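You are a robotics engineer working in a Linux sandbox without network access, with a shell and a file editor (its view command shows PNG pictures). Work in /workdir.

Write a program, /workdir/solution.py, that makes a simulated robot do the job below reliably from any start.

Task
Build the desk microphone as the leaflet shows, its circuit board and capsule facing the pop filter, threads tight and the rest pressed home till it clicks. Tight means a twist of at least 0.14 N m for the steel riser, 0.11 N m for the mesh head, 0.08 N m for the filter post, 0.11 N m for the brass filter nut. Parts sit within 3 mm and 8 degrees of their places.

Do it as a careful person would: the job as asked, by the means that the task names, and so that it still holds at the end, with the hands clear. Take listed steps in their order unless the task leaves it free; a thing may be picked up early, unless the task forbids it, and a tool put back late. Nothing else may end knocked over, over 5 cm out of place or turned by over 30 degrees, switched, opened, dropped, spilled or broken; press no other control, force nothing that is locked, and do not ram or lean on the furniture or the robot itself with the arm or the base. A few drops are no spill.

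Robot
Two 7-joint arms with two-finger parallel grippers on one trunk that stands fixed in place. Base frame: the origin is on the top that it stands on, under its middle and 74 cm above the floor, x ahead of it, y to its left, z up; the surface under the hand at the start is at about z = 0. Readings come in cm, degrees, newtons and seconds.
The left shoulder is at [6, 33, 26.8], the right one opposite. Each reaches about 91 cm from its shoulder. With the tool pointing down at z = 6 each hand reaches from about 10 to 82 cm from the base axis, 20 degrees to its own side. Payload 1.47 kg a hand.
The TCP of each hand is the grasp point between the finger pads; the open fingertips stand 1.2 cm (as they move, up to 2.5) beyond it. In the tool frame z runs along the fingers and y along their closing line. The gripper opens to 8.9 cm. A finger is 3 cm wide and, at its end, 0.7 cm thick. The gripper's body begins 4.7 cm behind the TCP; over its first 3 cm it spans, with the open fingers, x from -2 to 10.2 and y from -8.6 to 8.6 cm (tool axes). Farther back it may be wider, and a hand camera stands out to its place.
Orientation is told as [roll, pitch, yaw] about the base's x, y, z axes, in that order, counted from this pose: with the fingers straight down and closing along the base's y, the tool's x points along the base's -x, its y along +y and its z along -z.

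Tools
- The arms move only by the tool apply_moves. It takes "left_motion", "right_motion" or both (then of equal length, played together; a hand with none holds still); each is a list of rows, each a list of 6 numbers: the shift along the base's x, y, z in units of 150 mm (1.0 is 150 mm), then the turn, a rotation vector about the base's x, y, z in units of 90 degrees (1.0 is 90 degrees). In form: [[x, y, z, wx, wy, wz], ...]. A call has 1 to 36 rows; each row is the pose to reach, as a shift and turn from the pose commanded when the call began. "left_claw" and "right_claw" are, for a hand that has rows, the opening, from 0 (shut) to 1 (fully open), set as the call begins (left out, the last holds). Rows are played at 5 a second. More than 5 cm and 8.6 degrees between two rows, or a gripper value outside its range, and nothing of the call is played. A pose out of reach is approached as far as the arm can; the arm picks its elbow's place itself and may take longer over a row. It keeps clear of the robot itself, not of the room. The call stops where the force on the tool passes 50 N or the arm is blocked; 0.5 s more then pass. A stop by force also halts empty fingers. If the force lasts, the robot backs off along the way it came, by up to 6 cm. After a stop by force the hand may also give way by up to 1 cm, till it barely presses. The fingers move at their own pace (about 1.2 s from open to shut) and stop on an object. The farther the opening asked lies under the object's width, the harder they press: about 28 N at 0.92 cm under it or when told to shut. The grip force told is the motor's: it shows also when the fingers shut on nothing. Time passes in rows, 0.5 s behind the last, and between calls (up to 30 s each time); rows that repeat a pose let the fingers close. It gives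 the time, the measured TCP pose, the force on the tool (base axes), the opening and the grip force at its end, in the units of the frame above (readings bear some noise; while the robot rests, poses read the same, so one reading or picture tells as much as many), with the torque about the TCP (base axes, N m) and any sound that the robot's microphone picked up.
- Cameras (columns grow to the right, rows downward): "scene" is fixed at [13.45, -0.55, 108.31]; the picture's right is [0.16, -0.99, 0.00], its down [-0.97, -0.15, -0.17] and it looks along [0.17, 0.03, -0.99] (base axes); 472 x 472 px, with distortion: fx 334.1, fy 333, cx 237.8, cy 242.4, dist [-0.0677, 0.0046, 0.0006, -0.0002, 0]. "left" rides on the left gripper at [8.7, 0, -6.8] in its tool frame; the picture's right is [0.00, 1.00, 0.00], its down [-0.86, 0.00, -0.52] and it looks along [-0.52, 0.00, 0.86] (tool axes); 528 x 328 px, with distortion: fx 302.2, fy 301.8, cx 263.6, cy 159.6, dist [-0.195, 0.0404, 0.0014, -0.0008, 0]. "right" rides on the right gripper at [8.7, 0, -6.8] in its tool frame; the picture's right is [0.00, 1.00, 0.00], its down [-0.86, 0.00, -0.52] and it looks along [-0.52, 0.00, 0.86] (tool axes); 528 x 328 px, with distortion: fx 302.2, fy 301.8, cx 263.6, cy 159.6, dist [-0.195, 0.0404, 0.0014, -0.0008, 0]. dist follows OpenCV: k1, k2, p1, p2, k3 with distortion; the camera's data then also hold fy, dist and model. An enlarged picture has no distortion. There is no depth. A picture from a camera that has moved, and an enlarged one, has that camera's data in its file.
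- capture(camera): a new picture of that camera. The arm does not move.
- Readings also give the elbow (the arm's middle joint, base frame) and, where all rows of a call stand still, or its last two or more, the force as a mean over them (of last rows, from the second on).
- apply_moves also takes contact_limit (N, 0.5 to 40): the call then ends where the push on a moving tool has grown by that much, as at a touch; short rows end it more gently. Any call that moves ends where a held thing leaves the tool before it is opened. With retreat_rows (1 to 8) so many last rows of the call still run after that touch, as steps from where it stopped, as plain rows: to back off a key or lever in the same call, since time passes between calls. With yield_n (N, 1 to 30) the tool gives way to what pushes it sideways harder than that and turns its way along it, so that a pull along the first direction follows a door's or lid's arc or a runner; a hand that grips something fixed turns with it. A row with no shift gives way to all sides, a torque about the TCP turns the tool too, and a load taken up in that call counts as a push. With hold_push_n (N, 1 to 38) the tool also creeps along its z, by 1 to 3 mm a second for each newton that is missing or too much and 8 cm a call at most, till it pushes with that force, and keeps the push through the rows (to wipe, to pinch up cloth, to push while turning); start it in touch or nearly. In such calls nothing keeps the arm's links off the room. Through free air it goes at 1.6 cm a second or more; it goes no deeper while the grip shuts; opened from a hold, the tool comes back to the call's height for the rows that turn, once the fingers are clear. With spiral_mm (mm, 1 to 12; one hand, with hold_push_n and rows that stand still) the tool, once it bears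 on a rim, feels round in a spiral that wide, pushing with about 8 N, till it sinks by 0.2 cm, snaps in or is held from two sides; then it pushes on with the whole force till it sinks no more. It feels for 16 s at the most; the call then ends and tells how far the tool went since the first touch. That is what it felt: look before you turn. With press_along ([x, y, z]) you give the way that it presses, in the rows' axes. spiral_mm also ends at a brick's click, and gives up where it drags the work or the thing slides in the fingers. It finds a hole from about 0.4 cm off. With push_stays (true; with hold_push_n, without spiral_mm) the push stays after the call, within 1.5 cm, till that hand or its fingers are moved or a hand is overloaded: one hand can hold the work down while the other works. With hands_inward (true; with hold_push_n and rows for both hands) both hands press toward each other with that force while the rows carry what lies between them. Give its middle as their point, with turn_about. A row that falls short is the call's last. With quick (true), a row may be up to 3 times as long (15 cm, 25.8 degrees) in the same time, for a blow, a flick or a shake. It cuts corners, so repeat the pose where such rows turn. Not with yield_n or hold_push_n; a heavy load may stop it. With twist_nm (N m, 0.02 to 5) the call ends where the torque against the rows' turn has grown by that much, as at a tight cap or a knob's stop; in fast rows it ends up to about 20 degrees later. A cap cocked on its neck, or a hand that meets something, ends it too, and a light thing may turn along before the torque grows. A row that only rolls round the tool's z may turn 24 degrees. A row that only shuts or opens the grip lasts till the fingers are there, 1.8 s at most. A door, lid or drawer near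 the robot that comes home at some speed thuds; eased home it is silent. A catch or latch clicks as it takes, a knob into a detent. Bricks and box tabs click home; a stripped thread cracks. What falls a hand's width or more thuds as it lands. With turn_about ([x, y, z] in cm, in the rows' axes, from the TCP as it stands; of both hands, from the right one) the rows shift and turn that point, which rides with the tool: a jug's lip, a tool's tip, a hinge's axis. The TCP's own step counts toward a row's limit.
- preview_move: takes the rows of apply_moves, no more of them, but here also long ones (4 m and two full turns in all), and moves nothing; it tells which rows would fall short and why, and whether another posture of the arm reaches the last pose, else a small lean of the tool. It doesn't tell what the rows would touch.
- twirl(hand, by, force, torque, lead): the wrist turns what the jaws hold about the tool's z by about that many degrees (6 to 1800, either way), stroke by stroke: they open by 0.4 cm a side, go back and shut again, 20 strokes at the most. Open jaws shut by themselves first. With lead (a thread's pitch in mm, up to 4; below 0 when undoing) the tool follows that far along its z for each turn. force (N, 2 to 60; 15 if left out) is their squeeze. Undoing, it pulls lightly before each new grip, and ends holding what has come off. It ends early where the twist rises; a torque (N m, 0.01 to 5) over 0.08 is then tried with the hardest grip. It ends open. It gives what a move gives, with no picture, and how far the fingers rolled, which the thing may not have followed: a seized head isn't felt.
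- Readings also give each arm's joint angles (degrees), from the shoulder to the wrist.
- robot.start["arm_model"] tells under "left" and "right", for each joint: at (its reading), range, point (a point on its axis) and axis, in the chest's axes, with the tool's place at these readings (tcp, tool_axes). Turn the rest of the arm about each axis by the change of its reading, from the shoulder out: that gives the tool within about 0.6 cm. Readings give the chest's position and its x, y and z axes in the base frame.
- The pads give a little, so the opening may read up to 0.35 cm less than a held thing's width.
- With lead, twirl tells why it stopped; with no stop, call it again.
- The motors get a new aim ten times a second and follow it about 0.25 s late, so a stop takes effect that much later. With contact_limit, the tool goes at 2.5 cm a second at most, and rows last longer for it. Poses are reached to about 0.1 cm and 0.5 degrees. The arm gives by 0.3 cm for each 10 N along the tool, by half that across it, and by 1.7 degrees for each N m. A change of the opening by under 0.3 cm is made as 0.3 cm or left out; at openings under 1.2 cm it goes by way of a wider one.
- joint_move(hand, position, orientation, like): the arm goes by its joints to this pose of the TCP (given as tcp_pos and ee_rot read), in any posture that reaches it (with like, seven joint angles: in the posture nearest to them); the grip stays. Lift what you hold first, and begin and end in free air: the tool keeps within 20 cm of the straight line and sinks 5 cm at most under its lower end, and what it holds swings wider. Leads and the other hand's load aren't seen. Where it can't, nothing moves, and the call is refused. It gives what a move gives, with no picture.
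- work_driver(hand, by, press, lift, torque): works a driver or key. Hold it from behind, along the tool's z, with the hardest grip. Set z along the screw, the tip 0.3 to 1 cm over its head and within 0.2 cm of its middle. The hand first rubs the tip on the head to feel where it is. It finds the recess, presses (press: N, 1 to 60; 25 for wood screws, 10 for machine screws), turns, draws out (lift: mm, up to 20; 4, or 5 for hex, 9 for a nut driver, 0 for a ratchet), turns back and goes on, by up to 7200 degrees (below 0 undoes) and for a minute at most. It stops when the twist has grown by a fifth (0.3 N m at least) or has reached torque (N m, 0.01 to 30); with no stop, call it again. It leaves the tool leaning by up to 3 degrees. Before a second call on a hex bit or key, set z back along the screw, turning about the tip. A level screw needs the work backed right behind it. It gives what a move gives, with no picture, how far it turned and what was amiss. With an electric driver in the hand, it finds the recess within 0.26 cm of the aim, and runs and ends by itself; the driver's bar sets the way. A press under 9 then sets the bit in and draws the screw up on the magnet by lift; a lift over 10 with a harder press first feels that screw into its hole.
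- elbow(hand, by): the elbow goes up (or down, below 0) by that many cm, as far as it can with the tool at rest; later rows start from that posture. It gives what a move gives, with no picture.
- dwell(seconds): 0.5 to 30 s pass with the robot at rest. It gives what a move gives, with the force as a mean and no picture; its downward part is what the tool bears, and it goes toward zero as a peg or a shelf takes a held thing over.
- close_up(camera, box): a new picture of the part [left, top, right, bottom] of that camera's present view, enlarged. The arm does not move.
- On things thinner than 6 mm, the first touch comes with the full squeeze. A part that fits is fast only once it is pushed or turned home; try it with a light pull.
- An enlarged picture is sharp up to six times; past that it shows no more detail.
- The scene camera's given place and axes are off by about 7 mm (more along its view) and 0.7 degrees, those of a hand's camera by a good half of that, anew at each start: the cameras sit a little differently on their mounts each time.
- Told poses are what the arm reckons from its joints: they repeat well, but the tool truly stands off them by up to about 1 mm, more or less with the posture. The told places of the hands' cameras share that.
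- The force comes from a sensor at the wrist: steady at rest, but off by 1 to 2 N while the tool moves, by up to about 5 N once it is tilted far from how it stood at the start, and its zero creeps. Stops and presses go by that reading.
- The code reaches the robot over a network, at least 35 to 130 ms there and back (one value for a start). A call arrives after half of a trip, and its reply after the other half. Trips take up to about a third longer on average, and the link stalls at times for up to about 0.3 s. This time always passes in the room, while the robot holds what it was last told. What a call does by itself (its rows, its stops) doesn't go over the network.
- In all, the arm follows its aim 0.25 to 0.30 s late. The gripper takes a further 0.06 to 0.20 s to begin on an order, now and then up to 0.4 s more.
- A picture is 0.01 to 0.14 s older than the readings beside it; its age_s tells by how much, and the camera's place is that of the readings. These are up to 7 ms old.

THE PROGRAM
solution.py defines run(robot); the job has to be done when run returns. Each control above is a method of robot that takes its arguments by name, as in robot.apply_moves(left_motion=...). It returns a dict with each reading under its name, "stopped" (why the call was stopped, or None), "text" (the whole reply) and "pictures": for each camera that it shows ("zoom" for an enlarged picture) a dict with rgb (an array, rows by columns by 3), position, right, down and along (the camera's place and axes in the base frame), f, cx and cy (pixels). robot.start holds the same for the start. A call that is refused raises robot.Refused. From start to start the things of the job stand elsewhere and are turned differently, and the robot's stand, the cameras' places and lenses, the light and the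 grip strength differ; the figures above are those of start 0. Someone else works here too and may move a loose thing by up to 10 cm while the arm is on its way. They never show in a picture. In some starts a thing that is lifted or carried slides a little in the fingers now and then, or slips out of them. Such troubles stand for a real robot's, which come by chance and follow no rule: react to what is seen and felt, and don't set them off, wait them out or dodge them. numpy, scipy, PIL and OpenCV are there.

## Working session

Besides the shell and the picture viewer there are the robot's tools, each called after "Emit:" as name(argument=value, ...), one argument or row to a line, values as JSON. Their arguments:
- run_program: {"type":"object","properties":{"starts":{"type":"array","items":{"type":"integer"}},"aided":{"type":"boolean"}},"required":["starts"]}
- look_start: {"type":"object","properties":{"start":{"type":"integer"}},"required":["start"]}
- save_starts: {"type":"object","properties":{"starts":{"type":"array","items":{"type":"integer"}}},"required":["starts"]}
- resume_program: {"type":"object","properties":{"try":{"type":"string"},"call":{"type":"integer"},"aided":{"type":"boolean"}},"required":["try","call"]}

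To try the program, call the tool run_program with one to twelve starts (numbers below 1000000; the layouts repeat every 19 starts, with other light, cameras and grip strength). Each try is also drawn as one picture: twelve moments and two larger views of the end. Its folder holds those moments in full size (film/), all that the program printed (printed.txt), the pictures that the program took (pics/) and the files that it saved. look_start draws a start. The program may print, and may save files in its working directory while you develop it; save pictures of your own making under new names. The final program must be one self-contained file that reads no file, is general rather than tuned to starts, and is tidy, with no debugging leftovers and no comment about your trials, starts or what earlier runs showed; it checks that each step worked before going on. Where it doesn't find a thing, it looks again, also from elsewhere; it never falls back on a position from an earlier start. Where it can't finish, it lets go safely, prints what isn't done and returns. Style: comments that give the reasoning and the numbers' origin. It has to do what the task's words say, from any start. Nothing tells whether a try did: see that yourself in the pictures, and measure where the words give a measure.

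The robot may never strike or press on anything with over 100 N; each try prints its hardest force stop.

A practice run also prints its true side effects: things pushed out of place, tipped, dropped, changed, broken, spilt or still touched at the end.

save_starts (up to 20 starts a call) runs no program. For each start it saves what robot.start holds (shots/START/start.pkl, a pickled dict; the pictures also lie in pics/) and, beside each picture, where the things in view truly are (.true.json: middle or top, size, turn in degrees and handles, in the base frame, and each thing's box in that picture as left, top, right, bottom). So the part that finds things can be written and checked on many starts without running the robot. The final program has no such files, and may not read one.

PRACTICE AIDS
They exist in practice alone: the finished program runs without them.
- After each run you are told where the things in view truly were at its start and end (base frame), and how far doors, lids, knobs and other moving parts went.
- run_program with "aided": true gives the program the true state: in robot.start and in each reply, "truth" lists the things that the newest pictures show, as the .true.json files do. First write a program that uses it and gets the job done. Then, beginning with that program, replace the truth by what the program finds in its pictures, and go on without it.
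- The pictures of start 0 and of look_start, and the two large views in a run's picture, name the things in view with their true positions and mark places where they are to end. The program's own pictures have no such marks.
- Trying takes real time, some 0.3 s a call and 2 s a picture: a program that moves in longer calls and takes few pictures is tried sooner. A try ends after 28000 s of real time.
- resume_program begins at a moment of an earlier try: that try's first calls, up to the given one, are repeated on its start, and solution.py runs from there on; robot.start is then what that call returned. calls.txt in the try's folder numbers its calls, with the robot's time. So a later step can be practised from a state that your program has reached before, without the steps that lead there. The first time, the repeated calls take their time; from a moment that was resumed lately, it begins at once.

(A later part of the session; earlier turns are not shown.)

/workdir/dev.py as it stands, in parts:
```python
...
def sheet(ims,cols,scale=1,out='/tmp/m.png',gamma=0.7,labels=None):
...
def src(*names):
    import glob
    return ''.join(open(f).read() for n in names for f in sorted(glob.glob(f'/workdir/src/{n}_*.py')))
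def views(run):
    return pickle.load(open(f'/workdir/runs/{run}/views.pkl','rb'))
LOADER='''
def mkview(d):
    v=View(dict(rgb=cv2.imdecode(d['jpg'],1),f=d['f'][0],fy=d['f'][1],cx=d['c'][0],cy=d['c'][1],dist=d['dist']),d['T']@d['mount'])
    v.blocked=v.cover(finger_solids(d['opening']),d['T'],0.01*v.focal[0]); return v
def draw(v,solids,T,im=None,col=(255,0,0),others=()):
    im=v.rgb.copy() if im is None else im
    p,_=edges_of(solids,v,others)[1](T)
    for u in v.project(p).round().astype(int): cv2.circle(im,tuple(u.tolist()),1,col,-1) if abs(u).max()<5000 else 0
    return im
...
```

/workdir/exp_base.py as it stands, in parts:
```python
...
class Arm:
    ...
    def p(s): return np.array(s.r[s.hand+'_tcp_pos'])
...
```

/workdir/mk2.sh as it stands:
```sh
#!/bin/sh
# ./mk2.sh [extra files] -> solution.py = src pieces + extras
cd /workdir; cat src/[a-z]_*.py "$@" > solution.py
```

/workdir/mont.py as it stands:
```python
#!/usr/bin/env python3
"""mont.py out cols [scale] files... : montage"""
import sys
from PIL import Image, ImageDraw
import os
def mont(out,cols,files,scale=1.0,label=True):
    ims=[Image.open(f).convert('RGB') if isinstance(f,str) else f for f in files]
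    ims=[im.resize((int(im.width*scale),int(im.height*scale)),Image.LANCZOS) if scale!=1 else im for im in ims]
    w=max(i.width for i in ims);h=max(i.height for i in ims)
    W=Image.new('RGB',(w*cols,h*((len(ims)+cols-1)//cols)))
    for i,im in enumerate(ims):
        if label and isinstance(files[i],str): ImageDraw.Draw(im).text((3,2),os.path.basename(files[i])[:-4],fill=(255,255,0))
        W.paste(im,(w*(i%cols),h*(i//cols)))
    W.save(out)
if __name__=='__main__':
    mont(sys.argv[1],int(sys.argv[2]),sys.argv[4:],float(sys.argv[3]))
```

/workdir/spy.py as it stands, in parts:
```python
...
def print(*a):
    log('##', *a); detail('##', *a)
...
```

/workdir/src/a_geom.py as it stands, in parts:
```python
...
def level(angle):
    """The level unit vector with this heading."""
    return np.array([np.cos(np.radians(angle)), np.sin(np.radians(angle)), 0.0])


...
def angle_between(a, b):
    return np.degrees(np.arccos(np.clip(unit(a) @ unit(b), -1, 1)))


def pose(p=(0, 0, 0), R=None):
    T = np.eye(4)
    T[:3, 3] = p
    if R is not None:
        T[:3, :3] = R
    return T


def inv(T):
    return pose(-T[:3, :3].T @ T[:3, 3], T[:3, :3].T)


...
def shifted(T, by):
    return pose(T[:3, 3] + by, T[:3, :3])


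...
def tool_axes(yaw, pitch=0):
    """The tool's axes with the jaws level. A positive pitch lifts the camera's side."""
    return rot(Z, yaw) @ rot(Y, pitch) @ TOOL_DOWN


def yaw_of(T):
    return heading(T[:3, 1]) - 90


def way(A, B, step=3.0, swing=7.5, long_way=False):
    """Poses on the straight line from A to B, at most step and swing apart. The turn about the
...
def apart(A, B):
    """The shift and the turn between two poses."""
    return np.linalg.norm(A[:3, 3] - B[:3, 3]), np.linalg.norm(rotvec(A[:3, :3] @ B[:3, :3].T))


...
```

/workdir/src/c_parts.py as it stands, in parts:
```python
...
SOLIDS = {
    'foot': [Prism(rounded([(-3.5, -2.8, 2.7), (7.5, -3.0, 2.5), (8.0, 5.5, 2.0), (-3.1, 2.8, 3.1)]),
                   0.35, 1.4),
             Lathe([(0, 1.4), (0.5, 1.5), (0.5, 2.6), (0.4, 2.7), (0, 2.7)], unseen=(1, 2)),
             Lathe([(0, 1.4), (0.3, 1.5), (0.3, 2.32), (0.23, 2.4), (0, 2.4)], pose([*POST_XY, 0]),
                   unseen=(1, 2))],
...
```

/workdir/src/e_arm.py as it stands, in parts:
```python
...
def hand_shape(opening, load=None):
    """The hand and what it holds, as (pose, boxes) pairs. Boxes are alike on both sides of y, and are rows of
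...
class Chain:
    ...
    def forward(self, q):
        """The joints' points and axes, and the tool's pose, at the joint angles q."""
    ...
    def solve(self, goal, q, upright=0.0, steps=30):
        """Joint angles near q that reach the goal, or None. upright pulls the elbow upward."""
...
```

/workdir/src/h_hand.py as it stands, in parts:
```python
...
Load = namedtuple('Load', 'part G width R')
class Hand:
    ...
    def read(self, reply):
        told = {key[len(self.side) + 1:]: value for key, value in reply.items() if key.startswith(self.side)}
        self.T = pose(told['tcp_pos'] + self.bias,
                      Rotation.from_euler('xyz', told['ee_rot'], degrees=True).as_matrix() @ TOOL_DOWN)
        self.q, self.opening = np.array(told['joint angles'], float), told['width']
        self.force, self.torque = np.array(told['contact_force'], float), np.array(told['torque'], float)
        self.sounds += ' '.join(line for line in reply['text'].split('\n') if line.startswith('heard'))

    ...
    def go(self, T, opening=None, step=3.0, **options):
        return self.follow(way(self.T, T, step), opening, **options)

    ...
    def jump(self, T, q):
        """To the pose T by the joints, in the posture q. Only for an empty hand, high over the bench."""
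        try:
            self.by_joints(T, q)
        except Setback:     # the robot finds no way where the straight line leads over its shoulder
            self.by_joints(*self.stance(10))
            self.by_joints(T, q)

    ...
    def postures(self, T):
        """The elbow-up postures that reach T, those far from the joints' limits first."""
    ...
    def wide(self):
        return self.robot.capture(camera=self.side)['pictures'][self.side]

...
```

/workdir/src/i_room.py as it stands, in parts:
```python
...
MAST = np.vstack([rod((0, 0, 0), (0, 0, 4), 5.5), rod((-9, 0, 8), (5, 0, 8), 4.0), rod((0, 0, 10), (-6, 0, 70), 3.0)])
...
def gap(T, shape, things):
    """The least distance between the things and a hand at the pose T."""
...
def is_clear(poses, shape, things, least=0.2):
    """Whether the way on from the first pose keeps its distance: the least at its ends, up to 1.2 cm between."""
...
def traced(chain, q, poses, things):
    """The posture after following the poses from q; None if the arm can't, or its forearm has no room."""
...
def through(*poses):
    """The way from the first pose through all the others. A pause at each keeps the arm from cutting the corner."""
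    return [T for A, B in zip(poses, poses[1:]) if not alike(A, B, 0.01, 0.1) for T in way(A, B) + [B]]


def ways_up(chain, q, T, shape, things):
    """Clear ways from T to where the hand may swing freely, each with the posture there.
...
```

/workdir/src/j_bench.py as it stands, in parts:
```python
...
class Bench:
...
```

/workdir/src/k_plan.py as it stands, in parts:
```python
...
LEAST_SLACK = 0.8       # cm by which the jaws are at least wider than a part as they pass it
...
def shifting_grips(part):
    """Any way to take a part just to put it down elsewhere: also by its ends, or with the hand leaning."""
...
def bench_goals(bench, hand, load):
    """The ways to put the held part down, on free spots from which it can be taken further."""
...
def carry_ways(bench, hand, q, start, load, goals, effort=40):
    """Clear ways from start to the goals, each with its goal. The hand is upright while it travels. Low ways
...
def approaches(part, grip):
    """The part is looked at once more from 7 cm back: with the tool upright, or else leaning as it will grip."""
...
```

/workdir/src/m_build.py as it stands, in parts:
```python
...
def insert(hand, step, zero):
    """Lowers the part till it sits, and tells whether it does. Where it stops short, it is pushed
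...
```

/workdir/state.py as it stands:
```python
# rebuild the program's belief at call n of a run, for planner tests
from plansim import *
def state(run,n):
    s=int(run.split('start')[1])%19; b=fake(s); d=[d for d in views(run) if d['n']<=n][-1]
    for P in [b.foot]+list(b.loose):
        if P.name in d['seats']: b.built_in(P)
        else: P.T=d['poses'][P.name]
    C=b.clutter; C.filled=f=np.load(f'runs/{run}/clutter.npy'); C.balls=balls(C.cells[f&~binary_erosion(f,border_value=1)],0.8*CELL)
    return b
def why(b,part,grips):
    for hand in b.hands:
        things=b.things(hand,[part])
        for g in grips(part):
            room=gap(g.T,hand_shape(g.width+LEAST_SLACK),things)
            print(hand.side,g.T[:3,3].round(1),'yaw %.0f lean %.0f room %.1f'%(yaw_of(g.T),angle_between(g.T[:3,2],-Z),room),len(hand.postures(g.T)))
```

View /workdir/runs/037_start18/film.png

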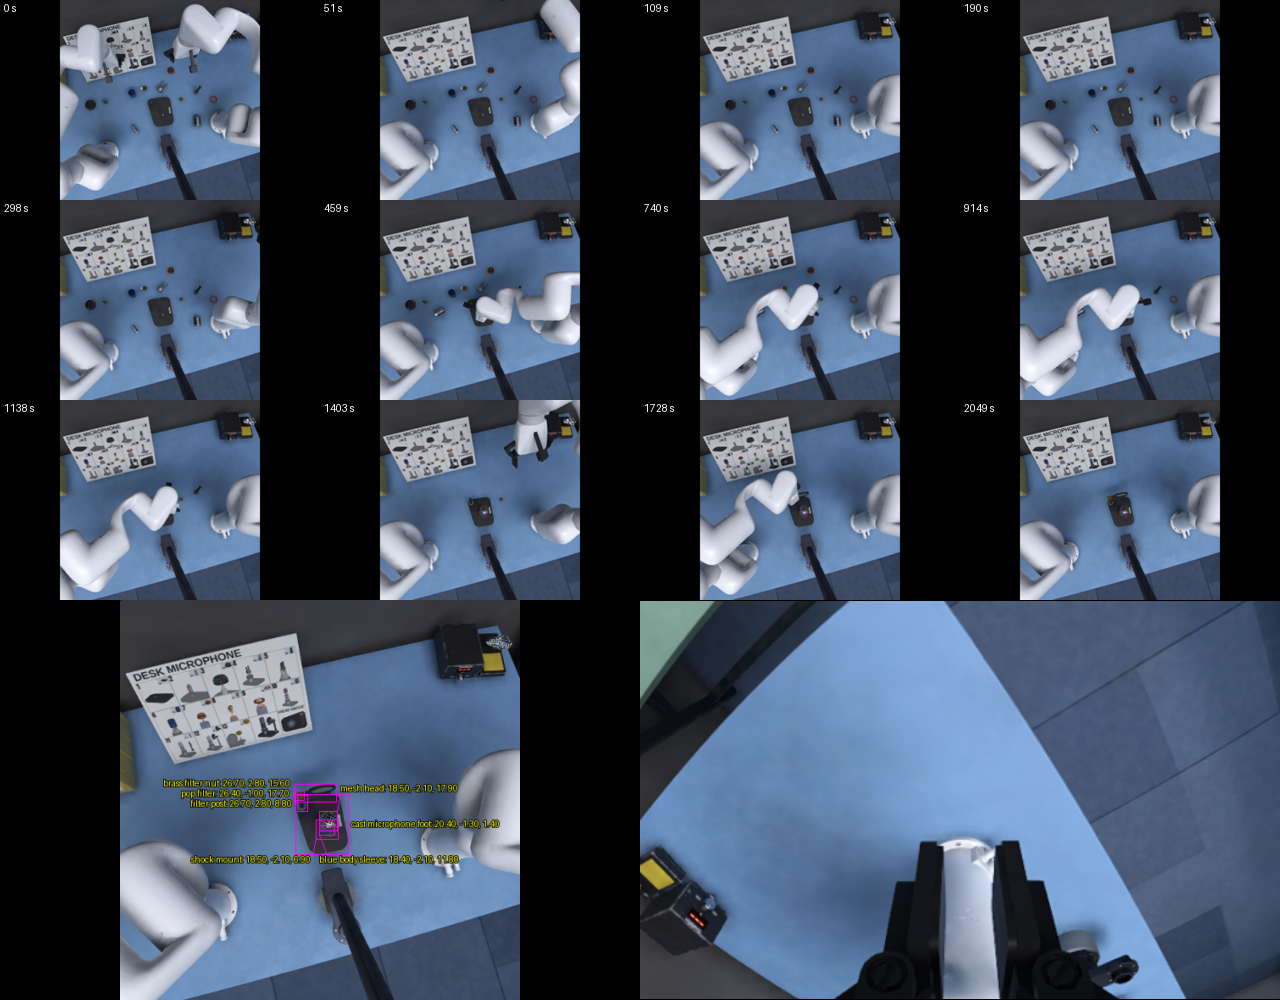

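```bash
cd /workdir; cat > /tmp/t.py <<'E'
from dev import *
exec(src(*'abcdefghijk')); exec(LOADER)
V=[d for d in views('037_start18') if 748<=d['n']<=753 or 896<=d['n']<=897]
ims=[]
for d in V:
    v=mkview(d); T=d['poses']['nut']
    ims.append(draw(v,SOLIDS['nut'],T) if T is not None else v.rgb); print(d['n'],d['tag'],d['T'][:3,3],d['q'])
sheet(ims,3,0.8)
V=[d for d in views('037_start18') if 900<=d['n']<=925]
for d in V: print(d['n'],d['tag'],d['T'][:3,3],d['q'])
E
python3 -c "import sys; sys.path.insert(0,'.'); exec(open('/tmp/t.py').read())"; cat src/e_arm.py; awk -F'[][ ]' '$2>=136 && $2<=146' runs/037_start9/detail.txt | cut -c1-200
```

```text
748 take/look [ 21.989 -47.963  35.915] [-106.8  -64.3   28.1  131.7   26.4  107.8   61.1]
749 take/look/identify [ 21.989 -47.962  35.915] [-106.8  -64.3   28.1  131.7   26.4  107.8   61.1]
751 take/look [ -0.594 -47.912  12.517] [-116.4  -23.3  -11.9  158.1    6.8   78.2   16.4]
752 take/look/confirm/identify [ -0.587 -47.919  12.52 ] [-116.4  -23.3  -11.9  158.1    6.8   78.2   16.4]
896 take/look [ 22.013 -47.963  36.002] [-106.3  -64.1   28.   131.8   26.1  107.6   61.3]
897 take/look/identify [ 22.012 -47.962  36.002] [-106.3  -64.1   28.   131.8   26.1  107.6   61.3]
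900 take/confirm/identify [ -0.667 -47.972  12.434] [-117.9  -22.8  -10.5  158.     7.3   78.2   15.9]
921 take/look [ 41.419 -12.688  35.916] [ 28.5 -13.3   1.  109.4   0.3  84.1 -84.5]
923 take/look [ 41.257 -12.824  13.356] [ 28.   -4.4   1.7 138.5  -0.1  45.8 -84. ]
924 take/confirm/identify [ 41.257 -12.834  13.356] [ 28.   -4.4   1.7 138.5  -0.1  45.8 -84. ]
# ======================================================================================
# The arms: kinematics from the robot's own model, and the hand's outline.
# ======================================================================================
FULL_OPENING = 8.9
JOINT_MARGIN = 3.0      # degrees: the robot's choice of posture differs from Chain's by about 2


def tip_reach(opening):
    """How far the fingertips stand beyond the TCP (found by touching the bench with them)."""
    return float(np.interp(opening, [0, 1, 2, 3, 4, 5, 7, 8.9], [2.42, 2.46, 2.49, 2.47, 2.38, 2.26, 1.82, 1.17]))


def hand_shape(opening, load=None):
    """The hand and what it holds, as (pose, boxes) pairs. Boxes are alike on both sides of y, and are rows of
    low corner, high corner and rounding. The sizes were felt out by touching the bench with the hand."""
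    tip, half = tip_reach(opening), opening / 2
    boxes = [[-1.55, half, tip - 4.0, 1.55, half + 0.6, tip, 0],            # fingertip
             [-1.5, half, tip - 5.0, 1.5, half + 1.4, tip - 0.95, 0],       # finger
             [-1.7, half, tip - 7.0, 1.7, half + 2.4, tip - 3.9, 0],        # linkage
             [-1.7, half, tip - 8.0, 1.7, half + 4.0, tip - 5.5, 0],
             [-1.7, 0, -9.0, 1.7, min(half + 5.2, 8.6), -4.2, 0],           # knuckle
             [-2.0, 0, -8.0, 2.0, 5.3, -4.7, 0],                            # body
             [-1.75, 0, -15.0, 1.75, 3.3, -8.0, 2.0],
             [-5.55, 0, -15.0, 0, 1.65, -8.4, 0],                           # cable guard
             [3.0, 0, -10.0, 9.8, 1.0, -7.8, 1.6],                          # camera
             [0, 0, -27.0, 0, 0, -15.0, 4.2]]                               # wrist
    shape = [(pose(), np.array(boxes))]
    if load:
        half = load.part.corners.max(0) - load.part.middle
        shape.append((load.G @ pose(load.part.middle), np.array([[*(-half * [1, 0, 1]), *half, 0]])))
    return shape


class Chain:
    """One arm's kinematics."""

    def __init__(self, model, chest):
        self.at = np.array(model['at'], float)
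        self.limits = np.array(model['range'], float)
        self.points = apply(chest, model['point'])
        self.axes = unit(np.array(model['axis']) @ chest[:3, :3].T)
        self.tool = chest @ pose(model['tcp'], Rotation.from_matrix(np.array(model['tool_axes']).T).as_matrix())
        self.shoulder = self.points[1]

    def forward(self, q):
        """The joints' points and axes, and the tool's pose, at the joint angles q."""
        R, t = np.eye(3), np.zeros(3)
        points, axes = np.empty((7, 3)), np.empty((7, 3))
        for i in range(7):
            points[i], axes[i] = R @ self.points[i] + t, R @ self.axes[i]
            R = R @ rot(self.axes[i], q[i] - self.at[i])
            t = points[i] - R @ self.points[i]
        return points, axes, pose(t, R) @ self.tool

    def solve(self, goal, q, upright=0.0, steps=30):
        """Joint angles near q that reach the goal, or None. upright pulls the elbow upward."""
        q = np.array(q, float)
        lever = 20.0    # cm: weighs a turn against a shift
        for _ in range(steps):
            points, axes, T = self.forward(q)
            turn = np.radians(rotvec(goal[:3, :3] @ T[:3, :3].T))
            miss = np.r_[goal[:3, 3] - T[:3, 3], lever * turn]
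            J = np.vstack([np.cross(axes, T[:3, 3] - points).T, lever * axes.T])
            solver = J.T @ np.linalg.inv(J @ J.T + np.eye(6))
            wish = np.zeros(7)
            wish[2] = -np.radians(q[2]) * upright
            step = np.degrees(solver @ miss + wish - solver @ (J @ wish))
            if np.linalg.norm(miss) < 0.05 and np.abs(step).max() < 1:
                return q
            q = q + step * min(1.0, 25 / np.abs(step).max())
        return q if np.linalg.norm(miss) < 0.3 else None

    def margin(self, q):
        return min((q - self.limits[:, 0]).min(), (self.limits[:, 1] - q).min())


[136 258s] let_go a l 5 {} [38.05 -2.9   7.3 ] [   0.   -20.  -136.7] F [ 0.2 -0.2 -0.5] tz -0.02 w 8.23 | [38.4, -2.8, 1.9] 43.0 90 
[138 262s] withdraw a l 11 {} [38.04 -2.88 36.03] [   0.    -0.5 -136.8] F [0.  0.  0.1] tz -0.01 w 8.23 | [11.4, -25.3, 1.4] 85.0 0 
[139 263s] take a l 1 {'left_claw': 1.0} [38.07 -2.85 36.01] [  -0.1   -0.3 -136.7] F [-0.1 -0.1  0.2] tz -0.01 w 8.88 | [11.4, -25.3, 1.4] 85.0 0 
[140 263s] joint_move REFUSED it found no way there; nothing moved
[141 265s] take j l 0 {} [39.5  38.96 40.78] [   0.1    0.2 -170.1] F [ 0.1 -0.1  0. ] tz -0.01 w 8.88 | [11.4, -25.3, 1.4] 85.0 0 
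[142 265s] joint_move REFUSED it found no way there; nothing moved
[142 265s] ## Setback: a move of the left arm was refused (it found no way there; nothing moved).
[143 276s] take j l 0 {} [ 29.1  -24.69  35.98] [ 0.2 -0.1 99.9] F [-0.2 -0.1 -0.1] tz -0.01 w 8.88 | [21.7, -26.6, 0.3] -137.0 0 
[145 276s] preview left hand would fall short: row 16 (row 16: the arm would meet the other arm; short by 0.0 cm and 8.0 degrees; another posture of the arm reaches the last pose)
```

View /tmp/m.png

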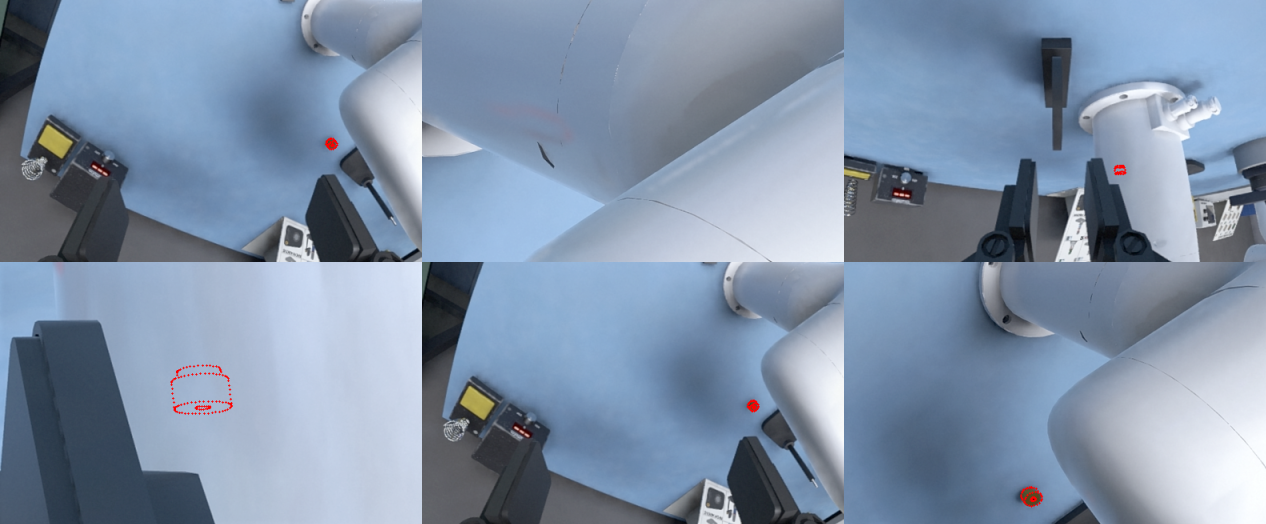

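```bash
cd /workdir; cat > /tmp/t.py <<'E'
from state import *
b=state('037_start9',136); P={p.name:p for p in b.loose}
P['frame'].T=[d for d in views('037_start9') if d['n']>143][0]['poses']['frame']
part=P['deck']
for h in b.hands: print(h.side,h.chain.shoulder,h.rest[0][:3,3],h.rest[1].round(0),h.chain.forward(h.rest[1])[0].round(0).tolist())
for hand in b.hands:
    things=b.things(hand,[part]); n=0
    for grips in (next_grips,shifting_grips):
      for g in grips(part):
        room=gap(g.T,hand_shape(g.width+LEAST_SLACK),things)
        if room>0.15 and hand.postures(g.T):
            q=hand.postures(g.T)[0]; shape=hand_shape(g.width+1); out=[]
            for back,eye in approaches(part,g):
                rise=through(g.T,shifted(g.T,back),eye); c=is_clear([g.T]+rise,shape,things,0.); qe=traced(hand.chain,q,rise,things) if c else None
                out.append((c,qe is not None, qe is not None and [w[0][-1][:3,3].round(0).tolist() for w in ways_up(hand.chain,qe,eye,shape,things)]))
            print(hand.side,grips.__name__,'yaw %.0f lean %.0f room %.1f'%(yaw_of(g.T),angle_between(g.T[:3,2],-Z),room),q.round(0),out)
E
OMP_NUM_THREADS=1 timeout 500 python3 -c "import sys; sys.path.insert(0,'.'); exec(open('/tmp/t.py').read())" | cut -c1-260 | head -50
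```

```text
left [ 5.99 32.99 26.8 ] [-13.512  60.841  40.8  ] [-125.  -24.    0.  111.    0.   93.    0.] [[6.0, 33.0, 27.0], [6.0, 33.0, 27.0], [13.0, 23.0, 53.0], [10.0, 27.0, 56.0], [-9.0, 55.0, 65.0], [-9.0, 55.0, 65.0], [-14.0, 61.0, 56.0]]
right [  5.99 -33.01  26.8 ] [-13.512 -60.861  40.8  ] [-125.  -24.    0.  111.    0.   94.    0.] [[6.0, -33.0, 27.0], [6.0, -33.0, 27.0], [13.0, -23.0, 53.0], [10.0, -27.0, 56.0], [-9.0, -55.0, 65.0], [-9.0, -55.0, 65.0], [-14.0, -61.0, 56.0]]
left shifting_grips yaw -140 lean 20 room 0.4 [ 79.  33.   2. 110.  32.  31.  93.] [(False, False, False), (True, True, [[24.0, -23.0, 36.0], [30.0, -23.0, 36.0]]), (True, True, [[28.0, -25.0, 36.0]])]
left shifting_grips yaw -140 lean 35 room 0.4 [ 74.  33.   3. 112.  61.  33.  65.] [(False, False, False), (True, True, [[24.0, -22.0, 36.0], [26.0, -22.0, 36.0], [32.0, -22.0, 36.0]]), (True, True, [[28.0, -25.0, 36.0]])]
left shifting_grips yaw -130 lean 20 room 0.9 [ 79.  32.   3. 113.  32.  25. 103.] [(False, False, False), (True, True, [[23.0, -23.0, 36.0], [29.0, -23.0, 36.0]]), (True, True, [[28.0, -25.0, 36.0]])]
left shifting_grips yaw -130 lean 35 room 0.9 [ 76.  31.   4. 115.  69.  26.  67.] [(False, False, False), (True, True, [[22.0, -21.0, 36.0], [22.0, -21.0, 36.0], [22.0, -21.0, 36.0], [23.0, -21.0, 36.0], [25.0, -21.0, 36.0], [31.0, -21.0, 36.0]]), (True, True
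left shifting_grips yaw -120 lean 20 room 0.9 [ 80.  31.   4. 116.  30.  20. 115.] [(False, False, False), (True, True, [[23.0, -23.0, 36.0], [29.0, -23.0, 36.0]]), (True, True, [[28.0, -25.0, 36.0]])]
left shifting_grips yaw -120 lean 35 room 0.5 [ 79.  30.   4. 117.  79.  19.  69.] [(False, False, False), (True, True, [[22.0, -20.0, 36.0], [22.0, -20.0, 36.0], [22.0, -20.0, 36.0], [22.0, -20.0, 36.0], [24.0, -20.0, 36.0], [30.0, -20.0, 36.0]]), (True, True
left shifting_grips yaw -110 lean 20 room 0.5 [ 80.  30.   5. 118.  25.  15. 130.] [(False, False, False), (True, True, [[22.0, -22.0, 36.0], [28.0, -22.0, 36.0]]), (True, True, [[28.0, -25.0, 36.0]])]
right shifting_grips yaw -140 lean 35 room 0.4 [ 50. -14.  -3. 172.   4.  57.   4.] [(False, False, False), (True, True, [[22.0, -22.0, 36.0], [22.0, -22.0, 36.0], [22.0, -22.0, 36.0], [24.0, -22.0, 36.0], [26.0, -22.0, 36.0], [32.0, -22.0, 36.0]]), (True, Tru
right shifting_grips yaw -130 lean 35 room 0.9 [ 53. -14.  -1. 172.   1.  57.   1.] [(False, False, False), (True, True, [[22.0, -21.0, 36.0], [22.0, -21.0, 36.0], [22.0, -21.0, 36.0], [23.0, -21.0, 36.0], [25.0, -21.0, 36.0], [31.0, -21.0, 36.0]]), (True, Tru
right shifting_grips yaw -120 lean 35 room 0.5 [ 57. -14.   1. 172.  -1.  57.  -1.] [(False, False, False), (True, True, [[22.0, -20.0, 36.0], [22.0, -20.0, 36.0], [22.0, -20.0, 36.0], [22.0, -20.0, 36.0], [24.0, -20.0, 36.0], [30.0, -20.0, 36.0]]), (True, Tru
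```

```bash
cd /workdir; cat > /tmp/t2.py <<'E'
from state import *
b=state('037_start18',900); P={p.name:p for p in b.loose}; part=P['filter']; h=b.hands[1]
d=[d for d in views('037_start18') if d['n']==900][0]
g=min(shifting_grips(part),key=lambda g:sum(apart(g.T,pose([3.51,-45.5,5.57],tool_axes(33.8,-35)))))
q=traced(h.chain,d['q'],way(d['T'],g.T),np.array([[0,0,99,0.]])); print(q)
load=Load(part,inv(g.T)@part.T,g.width,g.R)
poses,goal=next(carry_ways(b,h,q,g.T,load,bench_goals(b,h,load)))
for k,T in enumerate(poses):
    q=h.chain.solve(T,q); J=h.chain.forward(q)[0]
    if k%3==0: print(k,T[:3,3].round(0),q.round(0),J[3].round(0),'%.1f'%(cdist(MAST[:,:3],np.linspace(J[1],J[3],8)).min(1)-MAST[:,3]).min())
E
OMP_NUM_THREADS=1 timeout 500 python3 -c "import sys; sys.path.insert(0,'.'); exec(open('/tmp/t2.py').read())" | cut -c1-200
```

```text
[-115.346  -20.171   -8.97   170.778   11.256   62.223   14.971]
0 [  3. -45.   7.] [-116.  -23.   -9.  170.   11.   65.   16.] [  8. -27.  56.] 26.6
3 [  6. -45.  13.] [-115.  -39.   -6.  168.   12.   82.   23.] [ 12. -20.  53.] 22.2
6 [  9. -45.  21.] [-112.  -51.   -2.  161.   17.  100.   32.] [ 13. -15.  49.] 19.5
9 [ 12. -45.  29.] [-110.  -54.    1.  150.   23.  112.   40.] [ 13. -13.  48.] 18.5
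12 [ 13. -45.  32.] [-109.  -59.    5.  146.   24.  114.   45.] [ 14. -12.  46.] 18.0
15 [ 13. -45.  32.] [-108.  -72.   15.  146.   20.  110.   48.] [15. -8. 41.] 17.2
18 [ 14. -43.  32.] [-104.  -81.   17.  147.   19.  112.   47.] [14. -6. 36.] 14.7
21 [ 17. -34.  32.] [-93. -92.  18. 145.  22. 125.  44.] [ 9. -4. 31.] 8.8
24 [ 20. -26.  32.] [-85. -99.  21. 140.  30. 135.  43.] [ 5. -3. 27.] 4.8
27 [ 23. -18.  32.] [ -81. -102.   24.  132.   42.  143.   44.] [ 4. -3. 25.] 3.1
30 [ 25. -10.  32.] [ -80. -103.   27.  122.   58.  148.   45.] [ 3. -3. 25.] 2.7
33 [28. -2. 32.] [ -80. -101.   30.  111.   75.  149.   49.] [ 3. -3. 26.] 3.0
36 [31.  6. 32.] [-81. -96.  35.  98.  89. 145.  51.] [ 4. -3. 28.] 3.9
39 [33. 15. 32.] [-85. -89.  40.  79. 101. 139.  52.] [ 7. -4. 31.] 6.7
42 [34. 17. 32.] [-91. -81.  50.  69. 110. 140.  55.] [10. -5. 35.] 10.7
45 [34. 17. 32.] [-96. -75.  64.  69. 118. 144.  59.] [13. -6. 37.] 14.1
48 [32. 17. 26.] [-87. -83.  64.  83. 117. 143.  54.] [ 9. -4. 33.] 9.3
51 [28. 17. 18.] [-77. -92.  67.  97. 118. 140.  50.] [ 4. -3. 28.] 3.7
54 [24. 17. 10.] [ -67. -100.   74.  107.  122.  135.   48.] [-1. -4. 23.] 1.3
57 [24. 17.  8.] [ -66. -101.   76.  108.  123.  133.   48.] [-1. -4. 22.] 1.4
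```

```bash
cd /workdir; cat > /tmp/x.py <<'E'
def run(robot):
    bench = Bench(robot)
    for hand in bench.hands:
        hand.rise(max(0, 40 - hand.height))
    for hand in bench.hands:
        b = 125 * hand.outward
        T = pose(hand.chain.shoulder + 30 * level(b) + 18 * Z, tool_axes(b + 180, 0))
        hand.jump(T, hand.postures(T)[0])
        for pitch in (85,):
            hand.go(pose(hand.T[:3, 3], tool_axes(b + 180, pitch)))
            p = hand.wide(); cv2.imwrite(f'out_{hand.side}_{pitch}.png', p['rgb'][..., ::-1]); print(hand.side, p['position'], p['along'])
E
./mk2.sh /tmp/x.py; grep -n "def tool_axes" -A6 src/a_geom.py
```

```text
78:def tool_axes(yaw, pitch=0):
79-    """The tool's axes with the jaws level. A positive pitch lifts the camera's side."""
80-    return rot(Z, yaw) @ rot(Y, pitch) @ TOOL_DOWN
81-
82-
83-def yaw_of(T):
84-    return heading(T[:3, 1]) - 90
```

Emit:
run_program(
  starts=[1,9,13,18],
  aided=true,
)

```text
start 1: the program ran to its end; ended at 18 s after 8 calls; force stops 0; side effects: none; picture: runs/038_start1/film.png
truly, at the start (base frame, cm): cast microphone foot middle [42.6, 23.4, 1.4], turned 80.0 degrees; circuit board middle [40.4, 47.5, 2.0], turned 36.0 degrees; blue body sleeve middle [26.0, 57.3, 2.5], turned -3.0 degrees; red trim ring middle [53.2, 6.7, 0.3], turned -71.0 degrees; pop filter middle [43.4, 9.1, 3.9], turned 101.0 degrees; steel riser middle [48.3, 51.7, 1.1], turned 106.0 degrees; shock mount middle [30.0, 39.7, 1.3], turned -138.0 degrees; microphone frame middle [30.7, 4.3, 2.0], turned 83.0 degrees; copper capsule deck middle [27.4, 26.4, 1.4], turned 99.0 degrees; gold capsule middle [20.3, -5.8, 0.7], turned -163.0 degrees; mesh head middle [46.2, -14.7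, 2.1], turned 142.0 degrees; filter post middle [36.9, -0.2, 7.2], turned -83.0 degrees; leaflet middle [67.8, 33.6, 13.3], turned -88.0 degrees
truly, at the end (base frame, cm): cast microphone foot middle [42.6, 23.4, 1.4], turned 80.0 degrees; blue body sleeve middle [26.0, 57.3, 2.5], turned -3.0 degrees; red trim ring middle [53.2, 6.7, 0.3], turned -71.0 degrees; pop filter middle [43.4, 9.1, 3.9], turned 101.0 degrees; shock mount middle [30.0, 39.7, 1.3], turned -138.0 degrees; microphone frame middle [30.7, 4.3, 2.0], turned 83.0 degrees; copper capsule deck middle [27.4, 26.4, 1.4], turned 99.0 degrees; gold capsule middle [20.3, -5.8, 0.7], turned -163.0 degrees; mesh head middle [46.2, -14.7, 2.1], turned 142.0 degrees; filter post middle [36.9, -0.2, 7.2], turned -83.0 degrees; brass filter nut middle [23.2, -17.3, 0.7], turned 99.0 degrees
left [-7.79 52.58 54.  ] [-0.4616  0.6614 -0.5911]
right [ -7.77 -52.63  53.97] [-0.4616 -0.6629 -0.5896]

start 9: the program ran to its end; ended at 18 s after 8 calls; force stops 0; side effects: none; picture: runs/038_start9/film.png
truly, at the start (base frame, cm): cast microphone foot middle [17.3, -13.1, 1.4], turned -12.0 degrees; circuit board middle [32.5, 8.3, 2.0], turned -14.0 degrees; blue body sleeve middle [44.7, 40.3, 2.5], turned 61.0 degrees; red trim ring middle [21.7, -26.6, 0.3], turned -137.0 degrees; pop filter middle [24.4, -34.9, 3.9], turned -74.0 degrees; steel riser middle [45.6, -14.3, 1.1], turned 86.0 degrees; shock mount middle [18.6, 14.7, 1.3], turned 78.0 degrees; microphone frame middle [11.5, 0.6, 2.0], turned -86.0 degrees; copper capsule deck middle [11.4, -25.3, 1.4], turned 85.0 degrees; gold capsule middle [44.5, -32.2, 0.7], turned -129.0 degrees; mesh head middle [27.5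, -46.9, 2.1], turned -44.0 degrees; filter post middle [41.9, -24.8, 7.2], turned -74.0 degrees; brass filter nut middle [30.5, -18.2, 0.7], turned -62.0 degrees; leaflet middle [63.2, 10.6, 13.3], turned -90.0 degrees; solder station heat knob middle [58.0, -54.1, 2.8], turned to 0.0 degrees (shut 0.0, open 270.0); solder station middle [65.2, -60.2, 6.8], turned -100.0 degrees
truly, at the end (base frame, cm): cast microphone foot middle [17.3, -13.1, 1.4], turned -12.0 degrees; red trim ring middle [21.7, -26.6, 0.3], turned -137.0 degrees; shock mount middle [18.6, 14.7, 1.3], turned 78.0 degrees; microphone frame middle [11.5, 0.6, 2.0], turned -86.0 degrees; copper capsule deck middle [11.4, -25.3, 1.4], turned 85.0 degrees
truly, parts that move: solder station heat knob turns from 0 (shut) to 270 (open) degrees: 0 at the start, 0 to 0 on the way, 0 at the end
left [-7.78 52.66 53.94] [-0.4657  0.663  -0.5861]
right [ -7.77 -52.6   53.93] [-0.4636 -0.6619 -0.589 ]

start 13: the program ran to its end; ended at 19 s after 8 calls; force stops 0; side effects: none; picture: runs/038_start13/film.png
truly, at the start (base frame, cm): cast microphone foot middle [41.1, 6.7, 1.4], turned -17.0 degrees; circuit board middle [21.4, -1.5, 2.0], turned 165.0 degrees; blue body sleeve middle [23.6, 43.0, 2.5], turned 6.0 degrees; red trim ring middle [16.7, -21.7, 0.3], turned 23.0 degrees; pop filter middle [28.6, -27.4, 3.9], turned 30.0 degrees; steel riser middle [43.7, 24.4, 1.1], turned 159.0 degrees; shock mount middle [41.1, 35.1, 1.3], turned 51.0 degrees; microphone frame middle [30.6, 29.9, 2.0], turned 30.0 degrees; copper capsule deck middle [24.6, 16.8, 1.4], turned 67.0 degrees; gold capsule middle [29.9, -8.6, 0.7], turned 122.0 degrees; mesh head middle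 [49.1, -20.5, 2.1], turned -112.0 degrees; filter post middle [53.6, -9.7, 7.2], turned -110.0 degrees; brass filter nut middle [21.2, 4.1, 0.7], turned -83.0 degrees; leaflet middle [66.7, 25.8, 13.3], turned -90.0 degrees
truly, at the end (base frame, cm): cast microphone foot middle [41.1, 6.7, 1.4], turned -17.0 degrees; circuit board middle [21.4, -1.5, 2.0], turned 165.0 degrees; steel riser middle [43.7, 24.4, 1.1], turned 159.0 degrees; shock mount middle [41.1, 35.1, 1.3], turned 51.0 degrees; microphone frame middle [30.6, 29.9, 2.0], turned 30.0 degrees; mesh head middle [49.1, -20.5, 2.1], turned -112.0 degrees; filter post middle [53.6, -9.7, 7.2], turned -110.0 degrees
left [-7.69 52.62 53.92] [-0.4663  0.6625 -0.5863]
right [ -7.77 -52.7   53.83] [-0.4635 -0.6637 -0.5871]

start 18: the program ran to its end; ended at 19 s after 8 calls; force stops 0; side effects: none; picture: runs/038_start18/film.png
truly, at the start (base frame, cm): cast microphone foot middle [20.5, -1.2, 1.4], turned -5.0 degrees; circuit board middle [34.2, 28.0, 2.0], turned 169.0 degrees; blue body sleeve middle [34.7, 11.7, 2.5], turned 63.0 degrees; red trim ring middle [19.9, -32.9, 0.3], turned 170.0 degrees; steel riser middle [14.6, 15.1, 1.1], turned -159.0 degrees; shock mount middle [34.9, 36.6, 1.3], turned 161.0 degrees; microphone frame middle [34.4, -5.8, 2.0], turned -56.0 degrees; copper capsule deck middle [43.2, -13.6, 1.4], turned -110.0 degrees; gold capsule middle [36.5, 4.6, 0.7], turned -103.0 degrees; mesh head middle [10.1, -19.6, 2.1], turned -12.0 degrees; filter post middle [26.6, -24.3, 7.2], turned -86.0 degrees; brass filter nut middle [24.6, -14.5, 0.7], turned -4.0 degrees; leaflet middle [58.5, 14.9, 13.3], turned -90.0 degrees
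truly, at the end (base frame, cm): cast microphone foot middle [20.5, -1.2, 1.4], turned -5.0 degrees; circuit board middle [34.2, 28.0, 2.0], turned 169.0 degrees; shock mount middle [34.9, 36.6, 1.3], turned 161.0 degrees; microphone frame middle [34.4, -5.8, 2.0], turned -56.0 degrees; copper capsule deck middle [43.2, -13.6, 1.4], turned -110.0 degrees; gold capsule middle [36.5, 4.6, 0.7], turned -103.0 degrees; mesh head middle [10.1, -19.6, 2.1], turned -12.0 degrees
left [-7.65 52.78 53.99] [-0.4681  0.6586 -0.5891]
right [ -7.81 -52.55  53.93] [-0.4618 -0.6621 -0.5902]
```

```bash
cd /workdir; python3 mont.py /tmp/m.png 4 0.6 runs/038_start{1,9,13,18}/out_left_85.png runs/038_start{1,9,13,18}/out_right_85.png
```

```text
(no output)
```

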